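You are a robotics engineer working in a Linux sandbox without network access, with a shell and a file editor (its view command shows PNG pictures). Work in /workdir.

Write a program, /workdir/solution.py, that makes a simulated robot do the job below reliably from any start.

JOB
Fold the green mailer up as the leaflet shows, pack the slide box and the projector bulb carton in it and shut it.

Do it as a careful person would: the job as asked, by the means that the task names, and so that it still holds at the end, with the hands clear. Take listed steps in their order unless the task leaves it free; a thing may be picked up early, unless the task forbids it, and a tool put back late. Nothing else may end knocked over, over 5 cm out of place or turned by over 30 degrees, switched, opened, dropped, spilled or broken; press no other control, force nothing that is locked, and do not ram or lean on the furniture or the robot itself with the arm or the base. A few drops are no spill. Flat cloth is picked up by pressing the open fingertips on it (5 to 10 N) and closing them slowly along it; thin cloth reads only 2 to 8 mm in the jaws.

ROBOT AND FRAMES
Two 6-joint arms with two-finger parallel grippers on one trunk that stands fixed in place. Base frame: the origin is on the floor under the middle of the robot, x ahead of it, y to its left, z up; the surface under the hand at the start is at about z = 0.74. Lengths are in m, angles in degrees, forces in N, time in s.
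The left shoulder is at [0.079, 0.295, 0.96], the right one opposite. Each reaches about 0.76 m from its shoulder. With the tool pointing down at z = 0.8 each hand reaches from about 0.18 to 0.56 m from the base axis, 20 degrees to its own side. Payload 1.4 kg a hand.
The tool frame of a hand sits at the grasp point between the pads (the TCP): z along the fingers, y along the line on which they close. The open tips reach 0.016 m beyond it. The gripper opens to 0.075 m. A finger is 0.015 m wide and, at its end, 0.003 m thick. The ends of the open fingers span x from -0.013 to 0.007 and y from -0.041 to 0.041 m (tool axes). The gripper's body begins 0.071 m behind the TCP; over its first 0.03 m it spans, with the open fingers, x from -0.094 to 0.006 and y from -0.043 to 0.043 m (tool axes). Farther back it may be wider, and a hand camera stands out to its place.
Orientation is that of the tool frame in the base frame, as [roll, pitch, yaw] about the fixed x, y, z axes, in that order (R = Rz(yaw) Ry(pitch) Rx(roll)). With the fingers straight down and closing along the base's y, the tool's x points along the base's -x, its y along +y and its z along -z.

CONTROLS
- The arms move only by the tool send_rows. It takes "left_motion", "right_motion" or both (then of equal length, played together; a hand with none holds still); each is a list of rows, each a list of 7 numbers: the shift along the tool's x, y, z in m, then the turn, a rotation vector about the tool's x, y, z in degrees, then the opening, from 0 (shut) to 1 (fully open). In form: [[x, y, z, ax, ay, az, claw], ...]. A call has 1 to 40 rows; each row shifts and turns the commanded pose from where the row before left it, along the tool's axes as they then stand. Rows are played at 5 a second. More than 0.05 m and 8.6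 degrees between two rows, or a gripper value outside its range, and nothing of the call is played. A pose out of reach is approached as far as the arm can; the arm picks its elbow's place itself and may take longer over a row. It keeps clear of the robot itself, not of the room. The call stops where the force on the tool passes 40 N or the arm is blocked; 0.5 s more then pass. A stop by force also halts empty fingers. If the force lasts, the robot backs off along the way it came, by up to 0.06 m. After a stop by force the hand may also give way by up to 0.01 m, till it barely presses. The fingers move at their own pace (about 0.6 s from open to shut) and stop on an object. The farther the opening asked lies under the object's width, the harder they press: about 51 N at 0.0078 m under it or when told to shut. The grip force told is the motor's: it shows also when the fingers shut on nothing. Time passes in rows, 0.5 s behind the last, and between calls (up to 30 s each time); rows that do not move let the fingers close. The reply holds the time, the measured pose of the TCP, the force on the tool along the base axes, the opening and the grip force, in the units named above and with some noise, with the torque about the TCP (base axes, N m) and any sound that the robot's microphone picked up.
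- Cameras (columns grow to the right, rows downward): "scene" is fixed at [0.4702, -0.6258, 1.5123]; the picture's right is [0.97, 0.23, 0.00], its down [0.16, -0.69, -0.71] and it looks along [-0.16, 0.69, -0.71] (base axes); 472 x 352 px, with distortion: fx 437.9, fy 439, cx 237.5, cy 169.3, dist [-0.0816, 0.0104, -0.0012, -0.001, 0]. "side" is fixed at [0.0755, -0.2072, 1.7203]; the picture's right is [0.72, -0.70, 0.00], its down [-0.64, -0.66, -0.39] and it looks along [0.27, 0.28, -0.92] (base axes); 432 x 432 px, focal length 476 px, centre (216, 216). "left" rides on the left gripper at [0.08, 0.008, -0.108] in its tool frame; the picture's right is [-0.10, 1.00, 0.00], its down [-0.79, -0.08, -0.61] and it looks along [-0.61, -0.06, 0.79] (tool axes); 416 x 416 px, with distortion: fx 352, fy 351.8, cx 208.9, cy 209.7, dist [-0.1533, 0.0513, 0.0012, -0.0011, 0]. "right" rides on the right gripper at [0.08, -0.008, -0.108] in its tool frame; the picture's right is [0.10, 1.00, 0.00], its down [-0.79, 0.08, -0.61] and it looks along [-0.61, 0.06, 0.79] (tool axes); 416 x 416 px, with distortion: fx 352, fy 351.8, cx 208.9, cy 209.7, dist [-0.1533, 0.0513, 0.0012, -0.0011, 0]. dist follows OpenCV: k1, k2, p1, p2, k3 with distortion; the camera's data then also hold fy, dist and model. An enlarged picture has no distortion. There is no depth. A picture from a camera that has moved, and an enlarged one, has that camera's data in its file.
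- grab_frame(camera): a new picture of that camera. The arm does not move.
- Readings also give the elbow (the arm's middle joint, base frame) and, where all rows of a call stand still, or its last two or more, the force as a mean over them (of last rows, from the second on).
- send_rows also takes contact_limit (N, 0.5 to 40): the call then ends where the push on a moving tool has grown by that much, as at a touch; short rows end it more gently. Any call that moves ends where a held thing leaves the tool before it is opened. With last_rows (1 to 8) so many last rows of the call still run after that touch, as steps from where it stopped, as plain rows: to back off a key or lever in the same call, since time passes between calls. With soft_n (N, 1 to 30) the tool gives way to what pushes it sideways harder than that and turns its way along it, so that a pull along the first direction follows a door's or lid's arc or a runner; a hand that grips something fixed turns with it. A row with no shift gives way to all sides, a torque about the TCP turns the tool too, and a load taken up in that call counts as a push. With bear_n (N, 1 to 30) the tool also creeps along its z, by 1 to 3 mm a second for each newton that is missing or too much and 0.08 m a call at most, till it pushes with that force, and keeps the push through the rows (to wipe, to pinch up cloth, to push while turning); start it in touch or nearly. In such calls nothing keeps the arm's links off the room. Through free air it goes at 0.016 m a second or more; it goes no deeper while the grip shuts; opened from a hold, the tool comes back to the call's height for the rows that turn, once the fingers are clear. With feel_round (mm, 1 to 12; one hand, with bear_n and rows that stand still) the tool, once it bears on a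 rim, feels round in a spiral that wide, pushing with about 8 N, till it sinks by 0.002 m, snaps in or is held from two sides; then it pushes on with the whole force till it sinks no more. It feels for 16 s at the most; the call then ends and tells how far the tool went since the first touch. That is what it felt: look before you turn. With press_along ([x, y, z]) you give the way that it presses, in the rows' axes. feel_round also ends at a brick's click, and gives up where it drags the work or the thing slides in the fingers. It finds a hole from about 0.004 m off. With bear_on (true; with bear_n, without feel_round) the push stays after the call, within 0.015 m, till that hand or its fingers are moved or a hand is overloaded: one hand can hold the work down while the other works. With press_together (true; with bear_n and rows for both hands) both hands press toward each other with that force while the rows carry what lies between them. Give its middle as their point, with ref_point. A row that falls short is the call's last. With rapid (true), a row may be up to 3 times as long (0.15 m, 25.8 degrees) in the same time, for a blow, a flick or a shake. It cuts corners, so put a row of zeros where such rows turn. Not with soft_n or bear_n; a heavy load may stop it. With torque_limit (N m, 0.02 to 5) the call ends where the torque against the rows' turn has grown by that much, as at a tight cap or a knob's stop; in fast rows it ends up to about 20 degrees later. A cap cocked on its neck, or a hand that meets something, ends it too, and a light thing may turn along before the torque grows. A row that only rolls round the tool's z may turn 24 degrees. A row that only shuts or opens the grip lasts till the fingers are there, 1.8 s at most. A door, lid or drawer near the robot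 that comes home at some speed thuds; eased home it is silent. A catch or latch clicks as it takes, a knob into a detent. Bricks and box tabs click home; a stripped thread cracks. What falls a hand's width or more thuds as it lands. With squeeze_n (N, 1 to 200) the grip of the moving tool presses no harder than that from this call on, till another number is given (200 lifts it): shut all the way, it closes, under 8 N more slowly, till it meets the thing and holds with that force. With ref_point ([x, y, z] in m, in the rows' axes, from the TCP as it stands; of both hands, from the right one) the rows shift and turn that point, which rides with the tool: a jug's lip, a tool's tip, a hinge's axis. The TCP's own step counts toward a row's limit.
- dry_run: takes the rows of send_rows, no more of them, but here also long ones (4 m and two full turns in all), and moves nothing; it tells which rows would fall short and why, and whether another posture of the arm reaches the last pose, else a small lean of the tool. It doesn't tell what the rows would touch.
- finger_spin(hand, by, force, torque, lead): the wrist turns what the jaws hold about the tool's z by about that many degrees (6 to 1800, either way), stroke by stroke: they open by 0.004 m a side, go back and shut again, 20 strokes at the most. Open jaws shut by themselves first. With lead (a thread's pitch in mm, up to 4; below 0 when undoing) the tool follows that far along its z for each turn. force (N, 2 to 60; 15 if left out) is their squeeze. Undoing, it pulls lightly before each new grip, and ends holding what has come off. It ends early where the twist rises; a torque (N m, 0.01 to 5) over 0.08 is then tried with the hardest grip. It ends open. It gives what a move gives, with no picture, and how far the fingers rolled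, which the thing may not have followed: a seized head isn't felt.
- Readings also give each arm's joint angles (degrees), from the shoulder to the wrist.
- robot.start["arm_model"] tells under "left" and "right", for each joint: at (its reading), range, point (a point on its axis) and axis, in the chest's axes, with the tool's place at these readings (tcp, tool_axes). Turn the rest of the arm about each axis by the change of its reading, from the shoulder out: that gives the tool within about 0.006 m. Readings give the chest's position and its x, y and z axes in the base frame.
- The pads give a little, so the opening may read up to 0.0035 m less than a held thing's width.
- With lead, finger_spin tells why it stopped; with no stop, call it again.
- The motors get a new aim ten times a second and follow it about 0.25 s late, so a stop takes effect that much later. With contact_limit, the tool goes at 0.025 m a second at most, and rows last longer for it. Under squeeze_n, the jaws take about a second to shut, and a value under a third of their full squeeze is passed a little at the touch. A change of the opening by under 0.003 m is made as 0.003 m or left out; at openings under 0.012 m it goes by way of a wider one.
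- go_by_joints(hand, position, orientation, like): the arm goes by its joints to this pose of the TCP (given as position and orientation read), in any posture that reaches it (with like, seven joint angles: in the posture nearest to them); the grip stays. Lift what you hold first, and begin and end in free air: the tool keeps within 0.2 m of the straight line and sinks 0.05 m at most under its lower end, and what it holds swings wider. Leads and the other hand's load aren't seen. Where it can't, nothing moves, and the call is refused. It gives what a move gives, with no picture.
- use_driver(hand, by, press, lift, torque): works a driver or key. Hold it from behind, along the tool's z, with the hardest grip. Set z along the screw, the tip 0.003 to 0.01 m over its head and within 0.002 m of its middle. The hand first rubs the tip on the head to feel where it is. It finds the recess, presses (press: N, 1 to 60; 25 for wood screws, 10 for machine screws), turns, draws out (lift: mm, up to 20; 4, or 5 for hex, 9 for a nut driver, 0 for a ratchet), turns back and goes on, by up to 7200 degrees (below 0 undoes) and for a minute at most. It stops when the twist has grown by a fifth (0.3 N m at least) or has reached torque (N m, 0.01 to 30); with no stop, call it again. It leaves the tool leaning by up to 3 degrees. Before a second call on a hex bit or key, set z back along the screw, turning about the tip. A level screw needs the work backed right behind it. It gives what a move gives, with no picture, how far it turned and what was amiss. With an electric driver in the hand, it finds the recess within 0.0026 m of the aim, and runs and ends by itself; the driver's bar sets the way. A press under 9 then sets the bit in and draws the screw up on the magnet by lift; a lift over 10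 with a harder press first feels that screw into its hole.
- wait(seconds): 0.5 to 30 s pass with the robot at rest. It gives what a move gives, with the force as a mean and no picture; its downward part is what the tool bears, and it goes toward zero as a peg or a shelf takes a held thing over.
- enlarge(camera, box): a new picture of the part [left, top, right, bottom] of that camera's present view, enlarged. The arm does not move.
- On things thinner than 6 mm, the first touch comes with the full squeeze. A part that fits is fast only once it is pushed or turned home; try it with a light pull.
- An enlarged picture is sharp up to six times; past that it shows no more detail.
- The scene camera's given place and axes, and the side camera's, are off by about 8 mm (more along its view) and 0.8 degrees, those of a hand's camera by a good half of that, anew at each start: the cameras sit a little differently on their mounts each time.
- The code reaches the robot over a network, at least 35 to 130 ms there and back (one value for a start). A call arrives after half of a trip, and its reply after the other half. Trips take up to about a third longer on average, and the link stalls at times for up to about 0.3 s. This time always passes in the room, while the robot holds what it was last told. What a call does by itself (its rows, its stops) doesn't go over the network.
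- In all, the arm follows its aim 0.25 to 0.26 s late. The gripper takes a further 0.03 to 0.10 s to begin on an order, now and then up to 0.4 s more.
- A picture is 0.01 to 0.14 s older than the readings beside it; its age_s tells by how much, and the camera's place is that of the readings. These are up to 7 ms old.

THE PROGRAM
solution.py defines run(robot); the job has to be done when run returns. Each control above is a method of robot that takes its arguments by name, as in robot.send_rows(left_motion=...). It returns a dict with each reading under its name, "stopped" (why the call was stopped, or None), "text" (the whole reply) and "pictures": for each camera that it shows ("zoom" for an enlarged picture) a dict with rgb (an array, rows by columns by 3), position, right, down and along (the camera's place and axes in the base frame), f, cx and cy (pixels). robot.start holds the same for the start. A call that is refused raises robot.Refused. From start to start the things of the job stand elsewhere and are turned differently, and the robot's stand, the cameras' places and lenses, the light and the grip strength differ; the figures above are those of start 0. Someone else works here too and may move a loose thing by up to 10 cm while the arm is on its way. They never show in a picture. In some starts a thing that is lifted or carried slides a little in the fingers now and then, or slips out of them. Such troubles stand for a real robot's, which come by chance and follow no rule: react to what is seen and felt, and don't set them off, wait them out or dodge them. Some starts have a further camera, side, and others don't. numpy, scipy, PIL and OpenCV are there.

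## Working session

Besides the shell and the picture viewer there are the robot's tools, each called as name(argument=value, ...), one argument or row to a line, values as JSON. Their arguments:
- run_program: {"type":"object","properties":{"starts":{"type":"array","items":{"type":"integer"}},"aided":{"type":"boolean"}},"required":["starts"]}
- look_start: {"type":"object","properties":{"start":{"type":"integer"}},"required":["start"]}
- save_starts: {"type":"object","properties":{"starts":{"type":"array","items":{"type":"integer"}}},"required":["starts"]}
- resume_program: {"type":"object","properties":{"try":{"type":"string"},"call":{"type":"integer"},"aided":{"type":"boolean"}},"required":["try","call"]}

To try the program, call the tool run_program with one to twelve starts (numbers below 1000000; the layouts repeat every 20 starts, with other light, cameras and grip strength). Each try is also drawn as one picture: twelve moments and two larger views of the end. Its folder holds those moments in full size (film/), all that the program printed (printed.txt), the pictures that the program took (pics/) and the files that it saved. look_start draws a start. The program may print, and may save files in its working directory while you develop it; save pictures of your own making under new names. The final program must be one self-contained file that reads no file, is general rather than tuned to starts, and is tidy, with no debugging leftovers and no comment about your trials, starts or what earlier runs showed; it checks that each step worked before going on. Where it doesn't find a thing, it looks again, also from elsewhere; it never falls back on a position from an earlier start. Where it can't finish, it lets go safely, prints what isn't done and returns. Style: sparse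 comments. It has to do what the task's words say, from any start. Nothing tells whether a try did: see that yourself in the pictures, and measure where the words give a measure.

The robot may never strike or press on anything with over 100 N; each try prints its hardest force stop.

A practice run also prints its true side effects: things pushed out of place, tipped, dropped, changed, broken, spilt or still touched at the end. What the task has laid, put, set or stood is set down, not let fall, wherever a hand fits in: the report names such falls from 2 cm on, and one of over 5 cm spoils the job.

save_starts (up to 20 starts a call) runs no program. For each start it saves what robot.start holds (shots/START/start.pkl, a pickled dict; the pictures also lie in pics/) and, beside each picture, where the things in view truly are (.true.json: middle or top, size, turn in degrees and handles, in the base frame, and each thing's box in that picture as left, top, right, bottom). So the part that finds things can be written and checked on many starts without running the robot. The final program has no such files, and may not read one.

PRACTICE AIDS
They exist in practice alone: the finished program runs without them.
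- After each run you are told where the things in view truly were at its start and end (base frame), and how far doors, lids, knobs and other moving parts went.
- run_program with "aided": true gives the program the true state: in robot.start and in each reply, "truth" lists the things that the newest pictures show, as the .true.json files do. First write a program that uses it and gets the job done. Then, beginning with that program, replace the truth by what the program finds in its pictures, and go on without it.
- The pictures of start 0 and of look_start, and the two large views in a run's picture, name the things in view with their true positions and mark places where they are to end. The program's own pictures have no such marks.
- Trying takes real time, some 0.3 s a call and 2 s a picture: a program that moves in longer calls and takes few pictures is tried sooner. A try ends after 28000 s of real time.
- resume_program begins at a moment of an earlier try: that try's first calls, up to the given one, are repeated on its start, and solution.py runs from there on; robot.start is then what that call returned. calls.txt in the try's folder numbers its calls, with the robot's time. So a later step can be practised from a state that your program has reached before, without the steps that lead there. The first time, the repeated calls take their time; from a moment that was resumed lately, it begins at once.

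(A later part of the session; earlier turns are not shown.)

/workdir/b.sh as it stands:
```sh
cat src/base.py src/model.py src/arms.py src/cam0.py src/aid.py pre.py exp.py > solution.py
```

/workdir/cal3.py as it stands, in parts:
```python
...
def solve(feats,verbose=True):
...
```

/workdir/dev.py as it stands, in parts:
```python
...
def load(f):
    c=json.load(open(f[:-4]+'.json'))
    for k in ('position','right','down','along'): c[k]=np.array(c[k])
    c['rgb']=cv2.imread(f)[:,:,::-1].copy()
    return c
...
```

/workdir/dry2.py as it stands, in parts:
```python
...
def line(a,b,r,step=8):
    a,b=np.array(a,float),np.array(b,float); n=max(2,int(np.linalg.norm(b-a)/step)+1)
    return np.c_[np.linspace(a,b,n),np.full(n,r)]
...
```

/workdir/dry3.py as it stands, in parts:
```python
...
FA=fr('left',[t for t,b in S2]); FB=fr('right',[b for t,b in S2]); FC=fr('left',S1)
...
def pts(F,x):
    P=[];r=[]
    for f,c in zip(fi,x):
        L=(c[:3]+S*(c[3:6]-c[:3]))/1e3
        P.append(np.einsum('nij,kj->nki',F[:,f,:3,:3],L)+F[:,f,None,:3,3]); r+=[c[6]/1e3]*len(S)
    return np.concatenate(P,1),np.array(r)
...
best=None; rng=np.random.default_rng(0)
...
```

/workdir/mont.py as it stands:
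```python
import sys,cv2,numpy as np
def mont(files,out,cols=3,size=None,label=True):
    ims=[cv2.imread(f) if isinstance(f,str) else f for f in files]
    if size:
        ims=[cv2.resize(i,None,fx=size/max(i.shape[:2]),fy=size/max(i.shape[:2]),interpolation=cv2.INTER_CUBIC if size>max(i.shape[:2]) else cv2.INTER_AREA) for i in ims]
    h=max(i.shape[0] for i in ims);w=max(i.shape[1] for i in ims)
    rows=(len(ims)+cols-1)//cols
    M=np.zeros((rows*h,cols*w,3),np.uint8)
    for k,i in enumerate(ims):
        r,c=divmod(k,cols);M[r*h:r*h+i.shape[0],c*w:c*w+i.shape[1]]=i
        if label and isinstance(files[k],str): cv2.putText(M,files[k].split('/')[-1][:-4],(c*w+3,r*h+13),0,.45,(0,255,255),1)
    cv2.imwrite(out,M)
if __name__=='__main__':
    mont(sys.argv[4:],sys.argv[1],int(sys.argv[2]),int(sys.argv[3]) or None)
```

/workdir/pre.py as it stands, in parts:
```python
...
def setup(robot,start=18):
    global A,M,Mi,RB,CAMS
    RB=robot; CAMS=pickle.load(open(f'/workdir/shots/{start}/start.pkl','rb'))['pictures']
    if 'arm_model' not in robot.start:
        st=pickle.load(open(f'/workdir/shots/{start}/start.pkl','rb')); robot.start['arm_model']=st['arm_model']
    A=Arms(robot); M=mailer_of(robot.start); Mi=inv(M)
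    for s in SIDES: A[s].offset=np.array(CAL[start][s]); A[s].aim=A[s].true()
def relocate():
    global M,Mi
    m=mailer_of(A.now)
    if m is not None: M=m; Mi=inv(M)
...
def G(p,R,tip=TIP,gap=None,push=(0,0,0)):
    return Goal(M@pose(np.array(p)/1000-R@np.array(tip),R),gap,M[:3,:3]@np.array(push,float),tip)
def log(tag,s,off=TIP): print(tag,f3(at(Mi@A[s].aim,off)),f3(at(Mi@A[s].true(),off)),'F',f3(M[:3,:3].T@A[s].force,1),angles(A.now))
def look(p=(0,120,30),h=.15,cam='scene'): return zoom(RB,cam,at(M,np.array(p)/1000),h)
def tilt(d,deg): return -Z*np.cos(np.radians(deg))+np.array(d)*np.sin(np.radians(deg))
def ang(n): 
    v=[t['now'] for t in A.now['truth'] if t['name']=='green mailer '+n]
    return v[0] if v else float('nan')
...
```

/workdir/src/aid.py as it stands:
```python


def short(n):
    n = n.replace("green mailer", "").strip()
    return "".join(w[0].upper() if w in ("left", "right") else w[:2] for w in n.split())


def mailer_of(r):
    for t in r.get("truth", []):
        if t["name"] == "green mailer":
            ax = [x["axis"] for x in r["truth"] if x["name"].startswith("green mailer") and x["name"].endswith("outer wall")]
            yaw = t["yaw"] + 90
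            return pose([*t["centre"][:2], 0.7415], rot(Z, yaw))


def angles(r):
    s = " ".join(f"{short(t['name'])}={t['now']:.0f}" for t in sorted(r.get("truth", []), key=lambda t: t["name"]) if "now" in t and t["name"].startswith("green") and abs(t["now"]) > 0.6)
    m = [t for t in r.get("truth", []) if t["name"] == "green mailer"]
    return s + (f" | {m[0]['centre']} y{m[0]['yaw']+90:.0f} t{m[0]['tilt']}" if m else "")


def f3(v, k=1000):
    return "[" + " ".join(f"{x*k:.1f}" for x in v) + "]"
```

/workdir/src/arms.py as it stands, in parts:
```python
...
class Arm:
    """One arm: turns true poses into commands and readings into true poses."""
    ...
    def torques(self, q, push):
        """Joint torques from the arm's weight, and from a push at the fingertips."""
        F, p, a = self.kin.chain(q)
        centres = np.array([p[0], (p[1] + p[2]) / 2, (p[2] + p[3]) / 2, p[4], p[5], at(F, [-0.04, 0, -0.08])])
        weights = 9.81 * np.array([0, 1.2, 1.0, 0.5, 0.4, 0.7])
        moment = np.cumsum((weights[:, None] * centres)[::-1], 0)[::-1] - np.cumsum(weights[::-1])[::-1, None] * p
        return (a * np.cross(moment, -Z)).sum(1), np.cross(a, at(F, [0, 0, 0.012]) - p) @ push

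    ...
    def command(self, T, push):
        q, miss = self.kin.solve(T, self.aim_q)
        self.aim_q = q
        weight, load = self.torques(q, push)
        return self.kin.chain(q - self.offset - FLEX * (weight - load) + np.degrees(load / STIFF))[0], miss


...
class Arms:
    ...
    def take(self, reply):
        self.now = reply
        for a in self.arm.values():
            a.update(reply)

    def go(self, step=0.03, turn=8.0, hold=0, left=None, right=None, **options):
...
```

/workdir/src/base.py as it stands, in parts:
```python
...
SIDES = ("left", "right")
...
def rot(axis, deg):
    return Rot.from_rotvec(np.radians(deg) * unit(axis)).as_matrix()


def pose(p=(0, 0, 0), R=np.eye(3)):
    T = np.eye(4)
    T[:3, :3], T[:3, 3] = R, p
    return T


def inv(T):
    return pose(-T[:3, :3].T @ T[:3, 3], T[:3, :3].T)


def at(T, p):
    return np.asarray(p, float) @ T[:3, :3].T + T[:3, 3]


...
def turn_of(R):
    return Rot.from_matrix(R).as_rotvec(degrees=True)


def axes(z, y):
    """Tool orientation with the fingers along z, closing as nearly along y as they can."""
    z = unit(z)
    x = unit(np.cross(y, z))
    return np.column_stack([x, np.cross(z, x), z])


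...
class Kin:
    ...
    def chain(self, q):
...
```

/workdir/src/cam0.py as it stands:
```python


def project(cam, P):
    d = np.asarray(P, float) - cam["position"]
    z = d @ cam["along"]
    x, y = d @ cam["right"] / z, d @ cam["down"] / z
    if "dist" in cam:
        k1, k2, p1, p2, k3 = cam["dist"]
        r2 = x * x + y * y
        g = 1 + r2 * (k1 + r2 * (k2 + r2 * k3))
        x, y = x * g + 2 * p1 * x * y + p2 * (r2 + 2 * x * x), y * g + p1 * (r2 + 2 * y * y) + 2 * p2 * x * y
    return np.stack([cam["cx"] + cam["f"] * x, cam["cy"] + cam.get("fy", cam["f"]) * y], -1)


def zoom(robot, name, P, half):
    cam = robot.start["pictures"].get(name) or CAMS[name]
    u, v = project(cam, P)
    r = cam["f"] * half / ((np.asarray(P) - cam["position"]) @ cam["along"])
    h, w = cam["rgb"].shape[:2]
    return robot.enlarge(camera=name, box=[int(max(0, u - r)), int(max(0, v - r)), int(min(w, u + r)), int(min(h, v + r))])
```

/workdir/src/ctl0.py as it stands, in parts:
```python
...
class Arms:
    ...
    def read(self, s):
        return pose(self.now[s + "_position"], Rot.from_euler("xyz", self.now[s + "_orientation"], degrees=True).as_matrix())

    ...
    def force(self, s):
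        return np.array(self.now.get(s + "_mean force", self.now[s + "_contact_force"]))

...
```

run_program(
  starts=[18],
  aided=true,
)

```text
start 18: the program ran to its end; ended at 22 s after 150 calls; force stops 0; side effects: none; picture: runs/018_start18/film.png
truly, at the start (base frame, m): green mailer middle [0.336, -0.103, 0.741], turned -91.0 degrees; slide box middle [0.49, 0.253, 0.749], turned -8.0 degrees; green mailer inside top [0.34, -0.103, 0.743], turned -91.0 degrees; projector bulb carton middle [0.543, -0.367, 0.749], turned -74.0 degrees; pump strainer middle [0.375, 0.65, 0.904], turned -90.0 degrees; pump housing middle [0.384, 0.642, 0.869], turned -90.0 degrees; pump gasket middle [0.375, 0.65, 0.841], turned -90.0 degrees; scrap tray middle [0.45, 0.415, 0.754], turned -90.0 degrees; worn impeller middle [0.27, 0.46, 0.753], turned -90.0 degrees; pump motor middle [0.375, 0.65, 0.828], turned -90.0 degrees; knurled panel nut middle [0.26, -0.551, 0.755], turned -90.0 degrees; knurled panel nut middle [0.26, -0.609, 0.755], turned -90.0 degrees; cartridge fuse middle [0.321, -0.58, 0.761], turned -90.0 degrees; cartridge fuse middle [0.369, -0.58, 0.761], turned -90.0 degrees; fuse parts board middle [0.35, -0.58, 0.752], turned -90.0 degrees; main plug middle [0.44, -0.58, 0.772], turned -90.0 degrees
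truly, at the end (base frame, m): green mailer middle [0.336, -0.103, 0.741], turned -91.0 degrees; slide box middle [0.49, 0.253, 0.749], turned -8.0 degrees; green mailer inside top [0.34, -0.103, 0.743], turned -91.0 degrees; projector bulb carton middle [0.543, -0.367, 0.749], turned -74.0 degrees; pump strainer middle [0.375, 0.65, 0.904], turned -90.0 degrees; pump housing middle [0.384, 0.642, 0.869], turned -90.0 degrees; pump gasket middle [0.375, 0.65, 0.841], turned -90.0 degrees; scrap tray middle [0.45, 0.415, 0.754], turned -90.0 degrees; worn impeller middle [0.27, 0.46, 0.753], turned -90.0 degrees; pump motor middle [0.375, 0.65, 0.828], turned -90.0 degrees; knurled panel nut middle [0.26, -0.551, 0.755], turned -90.0 degrees; knurled panel nut middle [0.26, -0.609, 0.755], turned -90.0 degrees; cartridge fuse middle [0.321, -0.58, 0.761], turned -90.0 degrees; cartridge fuse middle [0.369, -0.58, 0.761], turned -90.0 degrees; fuse parts board middle [0.35, -0.58, 0.752], turned -90.0 degrees; main plug middle [0.44, -0.58, 0.772], turned -90.0 degrees
tilt 0
-40   87   87   87   98  110  120  131  138  130  118  118  117    ?    ?    ?
0   25   25   94  110  111  126  139  144  133  121  106  105    ?    ?    ?
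40   -4   83  104  120  121  122  134  136  126  115  106    ?    ?    ?    ?
80   60   84  104  124  128  121  115  128  138  138  138    ?    ?    ?    ?
120   65   79   99  111  114  105  118  131  140  140    ?    ?    ?    ?    ?
tilt 30
-40    ?    -    -  -40  -21  -19  -19  -19  -19  -19  -22    ?    ?    ?    ?
0    -    -    -  -53  -46  -51  -38  -29  -28  -41  -56    ?    ?    ?    ?
40    -    -  -53  -40  -21  -17  -17  -18  -16  -16  -16    ?    ?    ?    ?
80    -    -  -56  -33  -28  -22   -8   -0    9   10   10    9    ?    ?    ?
120    -    -  -30  -15   -8   -8   -8   -6   -1    3   10    ?    ?    ?    ?
```

```bash
cd /workdir; export OMP_NUM_THREADS=1; cat > dry4.py <<'EOF'
src=open('dry3.py').read().split('# capsule')[0]; exec(src)
def segd(a,b,c,d):
    u,v,w=b-a,d-c,a-c
    A,B,C,D,E=(u*u).sum(-1)+1e-12,(u*v).sum(-1),(v*v).sum(-1)+1e-12,(u*w).sum(-1),(v*w).sum(-1)
    s=np.clip((B*E-C*D)/(A*C-B*B+1e-14),0,1); t=np.clip((B*s+E)/C,0,1); s=np.clip((B*t-D)/A,0,1)
    return np.linalg.norm(w+s[...,None]*u-t[...,None]*v,axis=-1)
def P(F,f,p): return F[:,f,:3,:3]@(np.array(p)/1e3)+F[:,f,:3,3]
C0=[(0,[-44,0,-166],[-44,0,-100],31),(0,[88,0,-121],[0,0,-121],15),(2,[0,0,0],[40,0,0],40),(2,[0,-30,74],[0,30,74],45),(3,[0,0,0],[-250,0,0],40)]
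fi=[c[0] for c in C0]; v0=np.array([[*a,*b,r] for f,a,b,r in C0],float).ravel()
def caps(F,v):
    x=v.reshape(-1,7)
    return np.stack([P(F,f,c[:3]) for f,c in zip(fi,x)],1),np.stack([P(F,f,c[3:6]) for f,c in zip(fi,x)],1),x[:,6]/1e3
def dd(v):
    a,b,r=caps(FA,v); c,d,_=caps(FB,v)
    return (segd(a[:,:,None],b[:,:,None],c[:,None],d[:,None])-r[:,None]-r)*1e3
rng=np.random.default_rng(0); best=None;v=v0
for it in range(10):
    r=least_squares(lambda v:np.r_[dd(v).min((1,2)),(v-v0)*.2],(v if it%2 else v0)+rng.normal(0,10*(it>0),len(v)),loss='soft_l1',f_scale=3,max_nfev=40)
    if best is None or r.cost<best.cost: best=r; v=r.x; print(it,r.cost)
print(v.reshape(-1,7).round()); print(np.percentile(dd(v).min((1,2)),[0,5,25,50,75,95,100]).round(1))
import collections; print(collections.Counter(tuple(sorted(divmod(int(x.argmin()),len(fi)))) for x in dd(v)))
a,b,r=caps(FC,v); pts=a[:,:,None]+np.linspace(0,1,9)[:,None]*(b-a)[:,:,None]
def e(x):
    d=np.stack([pts[...,0]-x[0]/1e3,np.maximum(x[1]/1e3-pts[...,2],pts[...,2]-x[2]/1e3)],-1)
    return ((np.linalg.norm(np.maximum(d,0),axis=-1)+np.minimum(d.max(-1),0)-r[:,None]).min((1,2)))*1e3
f=least_squares(e,[150,810,850],loss='soft_l1',f_scale=3); print(f.x,np.percentile(f.fun,[0,5,25,50,75,95,100]).round(1))
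EOF
time python3 dry4.py
```

```text
[-2.94411440e-05  1.23142863e-04  7.43136429e-02]
0 4363.184668587713
1 3964.6595388433825
2 3827.9320180804943
3 3414.757469762813
9 3369.462493133358
[[ -55.  -35. -143. -119.    9.  -82.    2.]
 [ 102.    9. -119.  -72.  -82.  -63.    3.]
 [ -74.   14.   -4.   65.    0.    2.   30.]
 [  -4.  -36.   59.  -58.   44.  143.    8.]
 [  17.   12.   22. -245.   -8.  100.   46.]]
[-19.9  -9.4  -3.   -0.1   3.9  16.2  27.7]
Counter({(1, 2): 79, (2, 2): 78, (0, 2): 36, (1, 3): 19, (2, 4): 18, (2, 3): 11, (1, 1): 10, (0, 1): 9, (0, 3): 7, (4, 4): 7, (0, 0): 3, (0, 4): 2, (1, 4): 1})
[159.0785895  794.79068358 897.95872981] [-54.3 -31.  -11.4  -0.6   8.8  65.5 138.7]
real	0m24.631s
user	0m21.583s
sys	0m2.530s
```

```bash
cd /workdir; cat > exp.py <<'EOF'
def main(robot):
    setup(robot)
    Rr=axes(tilt(Y,35),Y)
    R=axes(tilt(-Y,18),Y); off=np.array([0,-.0025,.016])
    u=175
    def arc(r,a,t=0):
        c,s=np.cos(np.radians(a)),np.sin(np.radians(a))
        return [u,72+r*c-t*s,r*s+t*c]
    def F(a,n,t):
        c,s=np.cos(np.radians(a)),np.sin(np.radians(a))
        return (0,-n*c-t*s,-n*s+t*c)
    A.go(left=G([u,136,100],R,off,0),right=G([u-10,0,120],Rr,gap=0))
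    A.go(right=G([u-10,0,10],Rr)); A.go(right=[G([u-10,0,1.5],Rr),G([u-10,0,1.5],Rr,push=(0,0,-20))],step=.005,hold=2); log('hold','right')
    relocate()
    A.go(left=G([u,136,10],R,off)); A.go(left=G([u,136,0],R,off,push=(0,0,-3)),step=.005,hold=2); log('down','left',off)
    A.go(left=[G([u,128,0],R,off,push=(0,-2,-3)),G([u,128,0],R,off,push=(0,-9,-3))],step=.003,hold=2); log('in','left',off)
    look((u,100,20),.12)
    for a in (10,20,30,40,50,60):
        A.go(left=[G(arc(56,b),R,off,push=F(b,9+b/8,min(b/8,4))) for b in (a-5,a)],step=.004); log(f'a{a}','left',off)
        if ang('left lid wing')<a-25: break
    look((u,100,20),.12)
    A.go(left=G(arc(70,a),R,off),step=.01); log('off','left',off)
    A.take(robot.wait(seconds=5)); log('5s','left',off)
    look((u,100,20),.12)
EOF
sh b.sh
```

```text
(no output)
```

run_program(
  starts=[18],
  aided=true,
)

```text
start 18: the program ran to its end; ended at 24 s after 14 calls; force stops 0; side effects: ml box lid is still touched; picture: runs/019_start18/film.png
truly, at the start (base frame, m): green mailer middle [0.336, -0.103, 0.741], turned -91.0 degrees; slide box middle [0.49, 0.253, 0.749], turned -8.0 degrees; green mailer inside top [0.34, -0.103, 0.743], turned -91.0 degrees; projector bulb carton middle [0.543, -0.367, 0.749], turned -74.0 degrees; pump strainer middle [0.375, 0.65, 0.904], turned -90.0 degrees; pump housing middle [0.384, 0.642, 0.869], turned -90.0 degrees; pump gasket middle [0.375, 0.65, 0.841], turned -90.0 degrees; scrap tray middle [0.45, 0.415, 0.754], turned -90.0 degrees; worn impeller middle [0.27, 0.46, 0.753], turned -90.0 degrees; pump motor middle [0.375, 0.65, 0.828], turned -90.0 degrees; knurled panel nut middle [0.26, -0.551, 0.755], turned -90.0 degrees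; knurled panel nut middle [0.26, -0.609, 0.755], turned -90.0 degrees; cartridge fuse middle [0.321, -0.58, 0.761], turned -90.0 degrees; cartridge fuse middle [0.369, -0.58, 0.761], turned -90.0 degrees; fuse parts board middle [0.35, -0.58, 0.752], turned -90.0 degrees; main plug middle [0.44, -0.58, 0.772], turned -90.0 degrees
truly, at the end (base frame, m): green mailer middle [0.336, -0.103, 0.742], turned -91.0 degrees; slide box middle [0.49, 0.253, 0.749], turned -8.0 degrees; green mailer inside top [0.34, -0.103, 0.743], turned -91.0 degrees; projector bulb carton middle [0.543, -0.367, 0.749], turned -74.0 degrees; green mailer lid middle [0.503, -0.106, 0.741], turned to 0.0 degrees (shut 90.0, open 0.0); green mailer left lid wing middle [0.504, -0.011, 0.743], turned to 4.1 degrees (shut 90.0, open 0.0); green mailer right lid wing middle [0.5, -0.202, 0.742], turned to 0.1 degrees (shut 90.0, open 0.0); green mailer tuck flap middle [0.581, -0.108, 0.741], turned to 0.1 degrees (shut 90.0, open 0.0); green mailer back wall middle [0.42, -0.105, 0.741], turned to -0.0 degrees (shut 90.0, open 0.0); green mailer left back ear middle [0.421, -0.002, 0.742], turned to 0.0 degrees (shut 90.0, open 0.0); green mailer right back ear middle [0.417, -0.207, 0.742], turned to 0.1 degrees (shut 90.0, open 0.0); green mailer left wall top middle [0.339, 0.049, 0.742], turned to -0.0 degrees (shut 90.0, open 0.0); green mailer left outer wall middle [0.338, 0.013, 0.742], turned to 0.0 degrees (shut 90.0, open 0.0); green mailer left inner wall middle [0.34, 0.083, 0.742], turned to -0.0 degrees (shut 90.0, open 0.0); green mailer right outer wall middle [0.334, -0.219, 0.742], turned to 0.0 degrees (shut 90.0, open 0.0); mailer leaflet middle [0.716, -0.028, 0.873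], turned -91.0 degrees
truly, parts that move: green mailer left lid wing turns from 90 (shut) to 0 (open) degrees: 0 at the start, 0 to 20.9 on the way, 4.1 at the end; green mailer lid turns from 90 (shut) to 0 (open) degrees: -0 at the start, -0 to -0 on the way, 0 at the end; green mailer left back ear turns from 90 (shut) to 0 (open) degrees: 0 at the start, 0 to 0 on the way, 0 at the end; green mailer right lid wing turns from 90 (shut) to 0 (open) degrees: 0 at the start, 0 to 0.1 on the way, 0.1 at the end; green mailer tuck flap turns from 90 (shut) to 0 (open) degrees: -0 at the start, -0 to 0.1 on the way, 0.1 at the end; green mailer back wall turns from 90 (shut) to 0 (open) degrees: -0 at the start, -0 to -0 on the way, -0 at the end; green mailer right back ear turns from 90 (shut) to 0 (open) degrees: 0 at the start, 0 to 0.1 on the way, 0.1 at the end; green mailer left wall top turns from 90 (shut) to 0 (open) degrees: -0 at the start, -0 to -0 on the way, -0 at the end
MISS left 0.0052 [23. 76. 13. 81. 73. 24.]
hold [165.0 -0.0 1.5] [164.5 -5.6 -3.1] F [0.4 -0.9 20.7]  | [0.336, -0.103, 0.742] y-1 t0
MISS left 0.0024 [23. 79. 14. 79. 73. 23.]
down [175.0 136.0 0.0] [172.2 138.5 -2.7] F [0.9 -0.3 3.9]  | [0.336, -0.103, 0.742] y-1 t0
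in [175.0 128.0 0.0] [174.6 124.7 -1.9] F [-1.9 9.0 1.4]  | [0.336, -0.103, 0.742] y-1 t0
a10 [175.0 127.1 9.7] [177.0 122.4 7.1] F [1.7 8.8 1.2] Lliwi=7 | [0.336, -0.103, 0.742] y-1 t0
a20 [175.0 124.6 19.2] [176.7 118.4 21.0] F [4.5 8.1 0.7] Lliwi=21 | [0.336, -0.103, 0.742] y-1 t0
MISS left 0.002 [25. 84. 14. 74. 74. 25.]
a30 [175.0 120.5 28.0] [160.7 46.6 39.5] F [-0.3 -0.3 -0.6] Lliwi=4 | [0.336, -0.103, 0.742] y-1 t0
off [175.0 132.6 35.0] [173.2 133.4 33.5] F [-0.8 0.1 -1.0] Lliwi=4 | [0.336, -0.103, 0.742] y-1 t0
5s [175.0 132.6 35.0] [173.3 133.5 33.3] F [-0.3 0.2 -0.1] Lliwi=4 | [0.336, -0.103, 0.742] y-1 t0
```

```bash
cd /workdir; cat runs/019_start18/calls.txt | cut -c1-150; cat > exp.py <<'EOF'
def main(robot):
    setup(robot)
    Rr=axes(tilt(Y,35),Y); u=172
    A['right'].push=np.array([0,0,-20.]); A['right'].aim=G([165,0,1.5],Rr).T; A['right'].cmd=A['right'].command(A['right'].aim,A['right'].push)[0]
    R=axes(tilt(-Y,55),Y); gap=.05; off=np.array([0,gap/2+.001,.016])
    def arc(r,a,t=0):
        c,s=np.cos(np.radians(a)),np.sin(np.radians(a))
        return [u,72+r*c-t*s,r*s+t*c]
    A.go(left=G([u,145,25],R,off,gap)); A.go(left=G([u,138,-1],R,off,push=(0,0,-2)),step=.005,hold=2); log('down','left',off)
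    A.go(left=G([u,112,-1],R,off,push=(0,-1,-2)),step=.005,hold=2); log('in','left',off)
    A.go(left=G(arc(40,20),R,off),step=.005,hold=2); log('up','left',off)
    look((u,100,20),.12)
    A.go(left=G([u,145,10],R,off),step=.01,hold=2); log('out','left',off)
    A.go(left=G([u,145,5],R,gap=0)); A.go(left=G([u,110,3],R),step=.01)
    for a in (40,55,70,90,110,130,150):
        A.go(left=[G(arc(40,b,-2),R) for b in range(10 if a==40 else a-40,a+1,5)]+[G(arc(40,a,-2),R,push=2*np.array([0,-np.sin(np.radians(a)),np.cos(np.radians(a))]))],hold=2); log(f'b{a}','left')
        if a==90:
            A.take(robot.wait(seconds=10)); log(' 10s','left')
        A.go(left=[G(arc(40,b,-4),R) for b in range(a,max(a-61,5),-10)],hold=2); log(f'  rel','left')
        if a in (70,150):
            A.take(robot.wait(seconds=20)); log(' 20s','left')
    look((u,100,20),.12)
EOF
sh b.sh
```

```text
1 4.2 s send_rows
2 5.6 s send_rows
3 7.3 s send_rows
4 8.7 s send_rows
5 10.2 s send_rows
6 12.1 s send_rows
7 12.2 s enlarge
8 13.6 s send_rows
9 15.1 s send_rows
10 16.6 s send_rows
11 16.7 s enlarge
12 17.8 s send_rows
13 23.5 s wait
14 23.6 s enlarge
```

resume_program(
  try="019_start18",
  call=13,
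  aided=true,
)

```text
start 18: the program ran to its end; ended at 125 s after 26 calls; force stops 0; side effects: ml box lid is still touched; picture: runs/020_start18/film.png
truly, at the start (base frame, m): green mailer middle [0.336, -0.103, 0.741], turned -91.0 degrees; slide box middle [0.49, 0.253, 0.749], turned -8.0 degrees; green mailer inside top [0.34, -0.103, 0.743], turned -91.0 degrees; projector bulb carton middle [0.543, -0.367, 0.749], turned -74.0 degrees; pump strainer middle [0.375, 0.65, 0.904], turned -90.0 degrees; pump housing middle [0.384, 0.642, 0.869], turned -90.0 degrees; pump gasket middle [0.375, 0.65, 0.841], turned -90.0 degrees; scrap tray middle [0.45, 0.415, 0.754], turned -90.0 degrees; worn impeller middle [0.27, 0.46, 0.753], turned -90.0 degrees; pump motor middle [0.375, 0.65, 0.828], turned -90.0 degrees; knurled panel nut middle [0.26, -0.551, 0.755], turned -90.0 degrees; knurled panel nut middle [0.26, -0.609, 0.755], turned -90.0 degrees; cartridge fuse middle [0.321, -0.58, 0.761], turned -90.0 degrees; cartridge fuse middle [0.369, -0.58, 0.761], turned -90.0 degrees; fuse parts board middle [0.35, -0.58, 0.752], turned -90.0 degrees; main plug middle [0.44, -0.58, 0.772], turned -90.0 degrees
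truly, at the end (base frame, m): green mailer middle [0.336, -0.103, 0.742], turned -91.0 degrees; slide box middle [0.49, 0.253, 0.749], turned -8.0 degrees; green mailer inside top [0.34, -0.103, 0.743], turned -91.0 degrees; projector bulb carton middle [0.543, -0.367, 0.749], turned -74.0 degrees; green mailer lid middle [0.503, -0.106, 0.741], turned to 0.0 degrees (shut 90.0, open 0.0); green mailer left lid wing middle [0.504, -0.011, 0.744], turned to 6.1 degrees (shut 90.0, open 0.0); green mailer right lid wing middle [0.5, -0.202, 0.742], turned to 0.2 degrees (shut 90.0, open 0.0); green mailer tuck flap middle [0.581, -0.108, 0.742], turned to 0.1 degrees (shut 90.0, open 0.0); green mailer back wall middle [0.42, -0.105, 0.741], turned to -0.0 degrees (shut 90.0, open 0.0); green mailer left back ear middle [0.421, -0.002, 0.742], turned to 0.0 degrees (shut 90.0, open 0.0); green mailer right back ear middle [0.417, -0.207, 0.742], turned to 0.1 degrees (shut 90.0, open 0.0); green mailer left outer wall middle [0.338, 0.013, 0.742], turned to -0.0 degrees (shut 90.0, open 0.0); green mailer right outer wall middle [0.334, -0.219, 0.741], turned to 0.0 degrees (shut 90.0, open 0.0); green mailer left wall top middle [0.339, 0.049, 0.742], turned to -0.0 degrees (shut 90.0, open 0.0); mailer leaflet middle [0.716, -0.028, 0.873], turned -91.0 degrees; green mailer left inner wall middle [0.34, 0.084, 0.742], turned to -0.0 degrees (shut 90.0, open 0.0)
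truly, parts that move: green mailer left lid wing turns from 90 (shut) to 0 (open) degrees: 0 at the start, 0 to 20.9 on the way, 6.1 at the end; green mailer lid turns from 90 (shut) to 0 (open) degrees: -0 at the start, -0 to -0 on the way, 0 at the end; green mailer left back ear turns from 90 (shut) to 0 (open) degrees: 0 at the start, 0 to 0 on the way, 0 at the end; green mailer right lid wing turns from 90 (shut) to 0 (open) degrees: 0 at the start, 0 to 0.2 on the way, 0.2 at the end; green mailer tuck flap turns from 90 (shut) to 0 (open) degrees: -0 at the start, -0 to 0.1 on the way, 0.1 at the end; green mailer back wall turns from 90 (shut) to 0 (open) degrees: -0 at the start, -0 to -0 on the way, -0 at the end; green mailer right back ear turns from 90 (shut) to 0 (open) degrees: 0 at the start, 0 to 0.1 on the way, 0.1 at the end; green mailer left wall top turns from 90 (shut) to 0 (open) degrees: -0 at the start, -0 to -0 on the way, -0 at the end
down [172.0 138.0 -1.0] [173.2 142.1 -3.0] F [1.5 1.3 2.1] Lliwi=4 | [0.336, -0.103, 0.742] y-1 t0
in [172.0 112.0 -1.0] [174.3 120.3 -2.8] F [-5.9 3.4 2.4] Lliwi=11 | [0.336, -0.103, 0.742] y-1 t0
up [172.0 109.6 13.7] [173.1 117.7 2.5] F [2.8 1.0 -2.1] Lliwi=16 | [0.336, -0.103, 0.742] y-1 t0
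out [172.0 145.0 10.0] [171.9 143.9 7.2] F [3.5 0.0 -0.9] Lliwi=6 | [0.336, -0.103, 0.742] y-1 t0
b40 [172.0 103.9 24.2] [171.6 98.0 33.2] F [-0.0 -0.3 -0.6] Lliwi=6 | [0.336, -0.103, 0.742] y-1 t0
  rel [172.0 112.1 3.0] [171.3 110.7 7.4] F [-2.0 0.4 0.7] Lliwi=6 | [0.336, -0.103, 0.742] y-1 t0
b55 [172.0 96.6 31.6] [170.9 89.5 39.2] F [3.6 -0.5 -1.0] Lliwi=6 | [0.336, -0.103, 0.742] y-1 t0
  rel [172.0 111.7 6.5] [171.3 109.9 10.5] F [-0.2 0.3 0.1] Lliwi=6 | [0.336, -0.103, 0.742] y-1 t0
b70 [172.0 87.6 36.9] [169.7 80.4 45.1] F [-2.6 0.9 0.2] Lliwi=6 | [0.336, -0.103, 0.742] y-1 t0
  rel [172.0 112.1 3.0] [170.8 110.6 6.7] F [-3.9 0.5 1.3] Lliwi=6 | [0.336, -0.103, 0.742] y-1 t0
 20s [172.0 112.1 3.0] [171.6 110.6 6.6] F [-1.4 0.1 0.6] Lliwi=6 | [0.336, -0.103, 0.742] y-1 t0
b90 [172.0 74.0 40.0] [169.6 67.8 46.6] F [-0.9 0.2 0.0] Lliwi=6 | [0.336, -0.103, 0.742] y-1 t0
 10s [172.0 74.0 40.0] [169.7 67.6 46.7] F [-0.8 0.3 0.2] Lliwi=6 | [0.336, -0.103, 0.742] y-1 t0
  rel [172.0 108.6 16.5] [172.9 106.8 21.8] F [-1.3 -0.2 0.1] Lliwi=6 | [0.336, -0.103, 0.742] y-1 t0
b110 [172.0 60.2 38.3] [169.5 54.9 42.3] F [-3.1 0.7 0.8] Lliwi=6 | [0.336, -0.103, 0.742] y-1 t0
  rel [172.0 100.8 28.1] [172.8 98.7 29.6] F [0.3 0.0 0.1] Lliwi=6 | [0.336, -0.103, 0.742] y-1 t0
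b130 [172.0 47.8 31.9] [169.6 44.6 31.6] F [-1.2 0.6 0.3] Lliwi=6 | [0.336, -0.103, 0.742] y-1 t0
  rel [172.0 89.4 36.2] [171.7 87.6 34.5] F [2.6 -0.5 -0.4] Lliwi=6 | [0.336, -0.103, 0.742] y-1 t0
b150 [172.0 38.4 21.7] [170.0 37.5 18.3] F [0.3 0.4 0.2] Lliwi=6 | [0.336, -0.103, 0.742] y-1 t0
  rel [172.0 76.0 40.0] [171.3 74.5 37.2] F [4.5 -1.4 -1.2] Lliwi=6 | [0.336, -0.103, 0.742] y-1 t0
 20s [172.0 76.0 40.0] [171.3 74.8 37.6] F [1.7 -0.5 -0.6] Lliwi=6 | [0.336, -0.103, 0.742] y-1 t0
```

```bash
cd /workdir; cat > exp.py <<'EOF'
def main(robot):
    A=Arms(robot); rng=np.random.default_rng(1); out=[]
    qc={s:A[s].q.copy() for s in SIDES}
    def move(tg,hold):
        n=int(max(np.abs(tg[s]-qc[s]).max() for s in SIDES)/3)+1; rows={}
        for s in SIDES:
            a=A[s]; rows[s+'_motion']=r=[]
            for f in np.arange(1,n+1)/n:
                C=a.kin.chain(qc[s]+f*(tg[s]-qc[s]))[0]; D=inv(a.cmd)@C; a.cmd=C
                r.append([*map(float,D[:3,3]),*map(float,turn_of(D[:3,:3])),0.5])
            r+=[[0.]*6+[.5]]*hold
            qc[s]=tg[s]
        A.take(robot.send_rows(**rows))
        if 'short' in A.now['text'] or A.now['stopped']: print(A.now['text'][-300:]); raise SystemExit
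        out.append({s:(qc[s].copy(),A[s].q.copy(),A[s].force.copy(),hold,n,np.array(A.now[s+'_joint angles'])) for s in SIDES})
    try:
      for k in range(14):
        tg={}
        for s in SIDES:
            a=A[s]
            while True:
                T=pose([rng.uniform(.3,.52),a.sign*rng.uniform(.1,.22),rng.uniform(.84,.9)],rot(Z,rng.uniform(-20,20))@axes(tilt([0,-a.sign,0],rng.uniform(10,55)),Y))
                q,m=a.kin.solve(T,qc[s],60)
                if m<1e-3 and np.all(q>a.kin.lo+8) and np.all(q<a.kin.hi-8): break
            tg[s]=q
        move(tg,0)
        move(tg,3)
        for j in range(7):
            move({s:tg[s]+rng.normal(0,rng.choice([.3,1,1.5]),6) for s in SIDES},0)
    finally: pickle.dump(out,open('fr.pkl','wb'))
EOF
sh b.sh
```

```text
(no output)
```

run_program(
  starts=[18,3],
)

```text
start 18: the program ran to its end; ended at 168 s after 126 calls; force stops 0; side effects: none; picture: runs/021_start18/film.png
truly, at the start (base frame, m): green mailer middle [0.336, -0.103, 0.741], turned -91.0 degrees; slide box middle [0.49, 0.253, 0.749], turned -8.0 degrees; green mailer inside top [0.34, -0.103, 0.743], turned -91.0 degrees; projector bulb carton middle [0.543, -0.367, 0.749], turned -74.0 degrees; pump strainer middle [0.375, 0.65, 0.904], turned -90.0 degrees; pump housing middle [0.384, 0.642, 0.869], turned -90.0 degrees; pump gasket middle [0.375, 0.65, 0.841], turned -90.0 degrees; scrap tray middle [0.45, 0.415, 0.754], turned -90.0 degrees; worn impeller middle [0.27, 0.46, 0.753], turned -90.0 degrees; pump motor middle [0.375, 0.65, 0.828], turned -90.0 degrees; knurled panel nut middle [0.26, -0.551, 0.755], turned -90.0 degrees; knurled panel nut middle [0.26, -0.609, 0.755], turned -90.0 degrees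; cartridge fuse middle [0.321, -0.58, 0.761], turned -90.0 degrees; cartridge fuse middle [0.369, -0.58, 0.761], turned -90.0 degrees; fuse parts board middle [0.35, -0.58, 0.752], turned -90.0 degrees; main plug middle [0.44, -0.58, 0.772], turned -90.0 degrees
truly, at the end (base frame, m): green mailer middle [0.336, -0.103, 0.741], turned -91.0 degrees; slide box middle [0.49, 0.253, 0.749], turned -8.0 degrees; green mailer inside top [0.34, -0.103, 0.743], turned -91.0 degrees; projector bulb carton middle [0.543, -0.367, 0.749], turned -74.0 degrees; green mailer left inner wall middle [0.34, 0.084, 0.741], turned to -0.0 degrees (shut 90.0, open 0.0); green mailer front wall middle [0.252, -0.102, 0.741], turned to 0.0 degrees (shut 90.0, open 0.0); green mailer left wall top middle [0.339, 0.049, 0.741], turned to -0.0 degrees (shut 90.0, open 0.0); green mailer back wall middle [0.42, -0.105, 0.741], turned to -0.0 degrees (shut 90.0, open 0.0); green mailer right outer wall middle [0.334, -0.219, 0.741], turned to -0.0 degrees (shut 90.0, open 0.0); green mailer left back ear middle [0.421, -0.002, 0.741], turned to 0.0 degrees (shut 90.0, open 0.0); green mailer right front ear middle [0.252, -0.204, 0.741], turned to -0.0 degrees (shut 90.0, open 0.0); green mailer left outer wall middle [0.338, 0.013, 0.741], turned to -0.0 degrees (shut 90.0, open 0.0); green mailer right back ear middle [0.417, -0.207, 0.741], turned to 0.0 degrees (shut 90.0, open 0.0); green mailer right wall top middle [0.333, -0.255, 0.741], turned to -0.0 degrees (shut 90.0, open 0.0); green mailer left front ear middle [0.255, 0.001, 0.741], turned to -0.0 degrees (shut 90.0, open 0.0); green mailer left lid wing middle [0.504, -0.01, 0.741], turned to 0.0 degrees (shut 90.0, open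 0.0)
truly, parts that move: green mailer right back ear turns from 90 (shut) to 0 (open) degrees: 0 at the start, 0 to 0 on the way, 0 at the end; green mailer right outer wall turns from 90 (shut) to 0 (open) degrees: -0 at the start, -0 to -0 on the way, -0 at the end; green mailer right wall top turns from 90 (shut) to 0 (open) degrees: -0 at the start, -0 to -0 on the way, -0 at the end; green mailer back wall turns from 90 (shut) to 0 (open) degrees: -0 at the start, -0 to -0 on the way, -0 at the end; green mailer right inner wall turns from 90 (shut) to 0 (open) degrees: -0 at the start, -0 to -0 on the way, -0 at the end; green mailer right lid wing turns from 90 (shut) to 0 (open) degrees: 0 at the start, 0 to 0 on the way, 0 at the end; green mailer left inner wall turns from 90 (shut) to 0 (open) degrees: -0 at the start, -0 to -0 on the way, -0 at the end; green mailer right front ear turns from 90 (shut) to 0 (open) degrees: -0 at the start, -0 to -0 on the way, -0 at the end

start 3: the program ran to its end; ended at 172 s after 126 calls; force stops 0; side effects: none; picture: runs/021_start3/film.png
truly, at the start (base frame, m): green mailer middle [0.31, -0.07, 0.741], turned -66.0 degrees; slide box middle [0.501, 0.238, 0.749], turned 115.0 degrees; green mailer inside top [0.313, -0.069, 0.743], turned -66.0 degrees; projector bulb carton middle [0.541, -0.211, 0.749], turned 42.0 degrees; knurled panel nut middle [0.31, -0.501, 0.755], turned -90.0 degrees; worn impeller middle [0.32, 0.51, 0.753], turned -90.0 degrees; knurled panel nut middle [0.31, -0.559, 0.755], turned -90.0 degrees; cartridge fuse middle [0.371, -0.53, 0.761], turned -90.0 degrees; cartridge fuse middle [0.419, -0.53, 0.761], turned -90.0 degrees; fuse parts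 board middle [0.4, -0.53, 0.752], turned -90.0 degrees; pump housing middle [0.434, 0.692, 0.869], turned -90.0 degrees; main plug middle [0.49, -0.53, 0.772], turned -90.0 degrees; scrap tray middle [0.5, 0.465, 0.754], turned -90.0 degrees; pump gasket middle [0.425, 0.7, 0.841], turned -90.0 degrees; pump motor middle [0.425, 0.7, 0.828], turned -90.0 degrees; green mailer right inner wall middle [0.385, -0.241, 0.741], turned to -0.0 degrees (shut 90.0, open 0.0)
truly, at the end (base frame, m): green mailer middle [0.31, -0.07, 0.741], turned -66.0 degrees; slide box middle [0.501, 0.238, 0.749], turned 115.0 degrees; green mailer inside top [0.313, -0.069, 0.743], turned -66.0 degrees; projector bulb carton middle [0.541, -0.211, 0.749], turned 42.0 degrees; green mailer left lid wing middle [0.423, 0.084, 0.741], turned to 0.0 degrees (shut 90.0, open 0.0); green mailer left back ear middle [0.344, 0.057, 0.741], turned to 0.0 degrees (shut 90.0, open 0.0); green mailer right outer wall middle [0.356, -0.177, 0.741], turned to -0.0 degrees (shut 90.0, open 0.0); green mailer right back ear middle [0.426, -0.131, 0.741], turned to 0.0 degrees (shut 90.0, open 0.0); green mailer right wall top middle [0.37, -0.209, 0.741], turned to -0.0 degrees (shut 90.0, open 0.0); green mailer right front ear middle [0.275, -0.197, 0.741], turned to -0.0 degrees (shut 90.0, open 0.0); green mailer back wall middle [0.387, -0.037, 0.741], turned to -0.0 degrees (shut 90.0, open 0.0); green mailer front wall middle [0.233, -0.104, 0.741], turned to 0.0 degrees (shut 90.0, open 0.0); green mailer lid middle [0.462, -0.004, 0.741], turned to -0.0 degrees (shut 90.0, open 0.0); green mailer right inner wall middle [0.385, -0.241, 0.741], turned to -0.0 degrees (shut 90.0, open 0.0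); green mailer tuck flap middle [0.534, 0.028, 0.741], turned to -0.0 degrees (shut 90.0, open 0.0); green mailer left wall top middle [0.249, 0.069, 0.741], turned to -0.0 degrees (shut 90.0, open 0.0)
truly, parts that move: green mailer right inner wall turns from 90 (shut) to 0 (open) degrees: -0 at the start, -0 to -0 on the way, -0 at the end; green mailer right wall top turns from 90 (shut) to 0 (open) degrees: -0 at the start, -0 to -0 on the way, -0 at the end; green mailer right outer wall turns from 90 (shut) to 0 (open) degrees: -0 at the start, -0 to -0 on the way, -0 at the end; green mailer right back ear turns from 90 (shut) to 0 (open) degrees: 0 at the start, 0 to 0 on the way, 0 at the end; green mailer left lid wing turns from 90 (shut) to 0 (open) degrees: 0 at the start, 0 to 0 on the way, 0 at the end; green mailer right front ear turns from 90 (shut) to 0 (open) degrees: -0 at the start, -0 to -0 on the way, -0 at the end; green mailer right lid wing turns from 90 (shut) to 0 (open) degrees: 0 at the start, 0 to 0 on the way, 0 at the end; green mailer left back ear turns from 90 (shut) to 0 (open) degrees: 0 at the start, 0 to 0 on the way, 0 at the end
```

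```bash
cd /workdir; cat > plot.py <<'EOF'
import numpy as np,cv2
def plot(series,w=260,h=200,title='',xl=None,yl=None,line=False):
    im=np.full((h,w,3),255,np.uint8)
    xs=np.concatenate([np.asarray(s[0],float) for s in series]); ys=np.concatenate([np.asarray(s[1],float) for s in series])
    x0,x1=xl or (xs.min(),xs.max()); y0,y1=yl or (ys.min(),ys.max())
    f=lambda x,y:(int(5+(x-x0)/(x1-x0+1e-12)*(w-10)),int(h-5-(y-y0)/(y1-y0+1e-12)*(h-10)))
    cv2.line(im,f(x0,0),f(x1,0),(200,200,200)); cv2.line(im,f(0,y0),f(0,y1),(200,200,200))
    for s,c in zip(series,[(200,0,0),(0,0,220),(0,150,0),(0,140,220),(150,0,150),(0,0,0)]*3):
        P=[f(x,y) for x,y in zip(s[0],s[1])]
        for p in P: cv2.circle(im,p,2,c,-1)
        if line: cv2.polylines(im,[np.array(P)],False,c)
    cv2.putText(im,f'{title} x{x0:.3g}..{x1:.3g} y{y0:.3g}..{y1:.3g}',(3,11),0,.35,(0,0,0)); cv2.rectangle(im,(0,0),(w-1,h-1),(0,0,0))
    return im
EOF
cat > fr1.py <<'EOF'
import pickle,numpy as np
from plot import plot
from mont import mont
ims=[]
for st in (18,3):
  D=pickle.load(open(f'runs/021_start{st}/fr.pkl','rb'))
  for s in ('left','right'):
    c=np.array([d[s][0] for d in D]); q=np.array([d[s][1] for d in D])
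    for j in range(6):
        x=np.clip(c[1:,j]-q[:-1,j],-3,3); y=(c-q)[1:,j]
        ims.append(plot([(x,y)],title=f'{st}{s[0]}{j+1}',xl=(-3,3),yl=(-1.5,1.5),w=230,h=190))
    print(st,s,np.abs(q[1::9]-q[0::9]).max(0).round(2))
mont(ims,'v/a.png',6)
EOF
python3 fr1.py
```

```text
18 left [0.16 0.08 0.14 0.1  0.09 0.07]
18 right [0.2  0.11 0.26 0.24 0.13 0.24]
3 left [0.09 0.06 0.17 0.16 0.1  0.12]
3 right [0.09 0.13 0.44 0.2  0.08 0.13]
```

View /workdir/v/a.png

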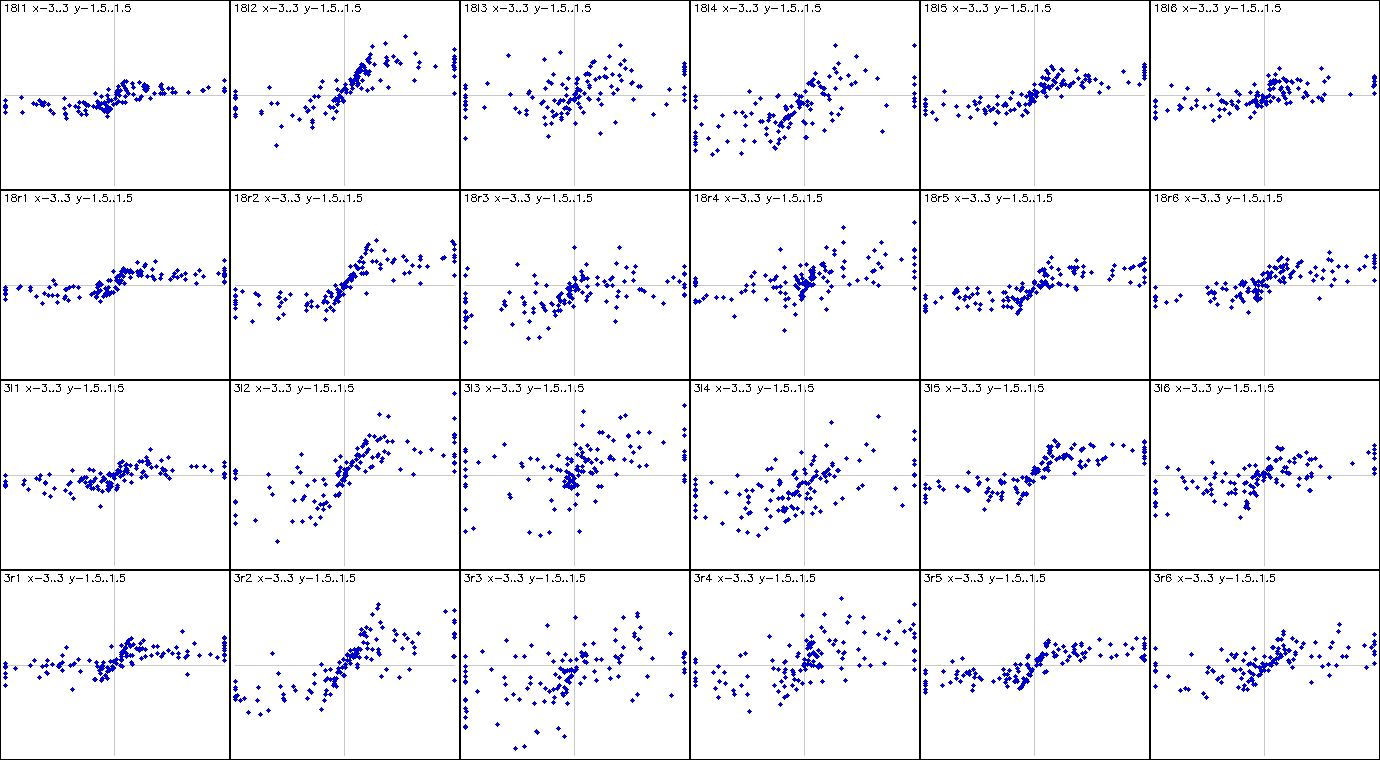

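```bash
cd /workdir; export OMP_NUM_THREADS=1; cat > fr2.py <<'EOF'
import pickle
exec(open('src/base.py').read()); exec(open('src/arms.py').read())
for st in (18,3):
  D=pickle.load(open(f'runs/021_start{st}/fr.pkl','rb')); S=pickle.load(open(f'shots/{st}/start.pkl','rb'))
  for s in SIDES:
    a=Arm(s,S)
    c=np.array([d[s][0] for d in D]); q=np.array([d[s][1] for d in D])
    J=[];W=[]
    for x in q[1:]:
        F,p,ax=a.kin.chain(x); J.append(np.cross(ax,at(F,[0,0,.016])-p).T*1000*np.pi/180); W.append(a.torques(x,np.zeros(3))[0])
    J=np.array(J);W=np.array(W);Wn=W-W.mean(0)
    def pred(v):
        d,b,g,dl=v.reshape(4,6); t=c[1:]-b-g*Wn; d=d+dl*(np.abs(W)-np.abs(W).mean(0))
        return np.clip(q[:-1],t-d,t+d)
    cart=lambda e:np.einsum('nij,nj->ni',J,e)
    r=least_squares(lambda v:np.r_[cart(pred(v)-q[1:]).ravel(),3*(pred(v)-q[1:]).ravel(),v[12:]*2],np.r_[np.full(6,.2),np.zeros(18)],loss='soft_l1')
    print(st,s); print(r.x.reshape(4,6).round(2).tolist()); print(' raw',cart(c[1:]-q[1:]).std(0).round(1),cart(c[1:]-q[1:]).mean(0).round(1),'fit',cart(pred(r.x)-q[1:]).std(0).round(1),(pred(r.x)-q[1:]).std(0).round(2), 'max',np.abs(cart(pred(r.x)-q[1:])).max(0).round(1))
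    e=pred(r.x)-q[1:]; print(' corr',np.corrcoef(e.T)[[1,1,2],[2,3,3]].round(2),'auto',[round(np.corrcoef(e[1:,j],e[:-1,j])[0,1],2) for j in range(6)])
EOF
python3 fr2.py
```

```text
18 left
[[0.12, 0.35, 0.14, 0.21, 0.23, 0.13], [-0.05, 0.15, 0.03, -0.21, 0.05, -0.02], [0.0, -0.03, -0.05, 0.07, 0.01, -0.01], [0.0, 0.03, -0.1, 0.16, 0.07, 0.03]]
 raw [1.4 1.1 2.1] [ 0.5  0.4 -1.3] fit [0.9 0.6 1.1] [0.09 0.17 0.27 0.3  0.12 0.14] max [2.5 2.2 5.1]
 corr [-0.49  0.33 -0.75] auto [np.float64(0.21), np.float64(0.04), np.float64(0.03), np.float64(0.32), np.float64(0.18), np.float64(0.06)]
18 right
[[0.14, 0.33, 0.16, 0.17, 0.21, 0.19], [0.04, 0.02, -0.16, 0.12, -0.02, 0.06], [-0.0, -0.0, -0.08, -0.04, -0.09, 0.03], [0.0, 0.02, -0.01, -0.11, 0.07, -0.03]]
 raw [1.3 1.1 2. ] [0.2 0.4 0.3] fit [0.7 0.6 0.8] [0.09 0.14 0.23 0.23 0.13 0.14] max [2.6 2.1 4.3]
 corr [-0.63  0.6  -0.8 ] auto [np.float64(0.21), np.float64(-0.01), np.float64(0.16), np.float64(0.03), np.float64(0.17), np.float64(-0.05)]
3 left
[[0.11, 0.39, 0.16, 0.19, 0.3, 0.19], [-0.0, -0.0, 0.15, -0.22, 0.08, -0.05], [-0.0, -0.04, 0.13, -0.11, 0.1, -0.01], [-0.0, 0.03, 0.1, 0.06, -0.14, -0.0]]
 raw [1.6 1.3 2.4] [ 0.1  0.4 -1.1] fit [1.  0.7 1.1] [0.11 0.25 0.35 0.31 0.13 0.19] max [2.9 2.9 3.6]
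 corr [-0.76  0.46 -0.71] auto [np.float64(0.28), np.float64(0.34), np.float64(0.26), np.float64(0.21), np.float64(0.07), np.float64(0.3)]
3 right
[[0.14, 0.36, 0.18, 0.2, 0.19, 0.18], [0.1, -0.03, -0.12, 0.08, 0.03, 0.05], [-0.0, 0.02, -0.21, 0.06, -0.14, 0.03], [0.0, 0.03, 0.14, 0.11, 0.06, -0.0]]
 raw [1.5 1.2 2.1] [0.  0.6 0.4] fit [1.1 0.8 1.2] [0.13 0.22 0.36 0.28 0.13 0.19] max [3.9 2.  5. ]
 corr [-0.69  0.46 -0.73] auto [np.float64(0.33), np.float64(0.11), np.float64(0.3), np.float64(0.09), np.float64(0.1), np.float64(0.2)]
```

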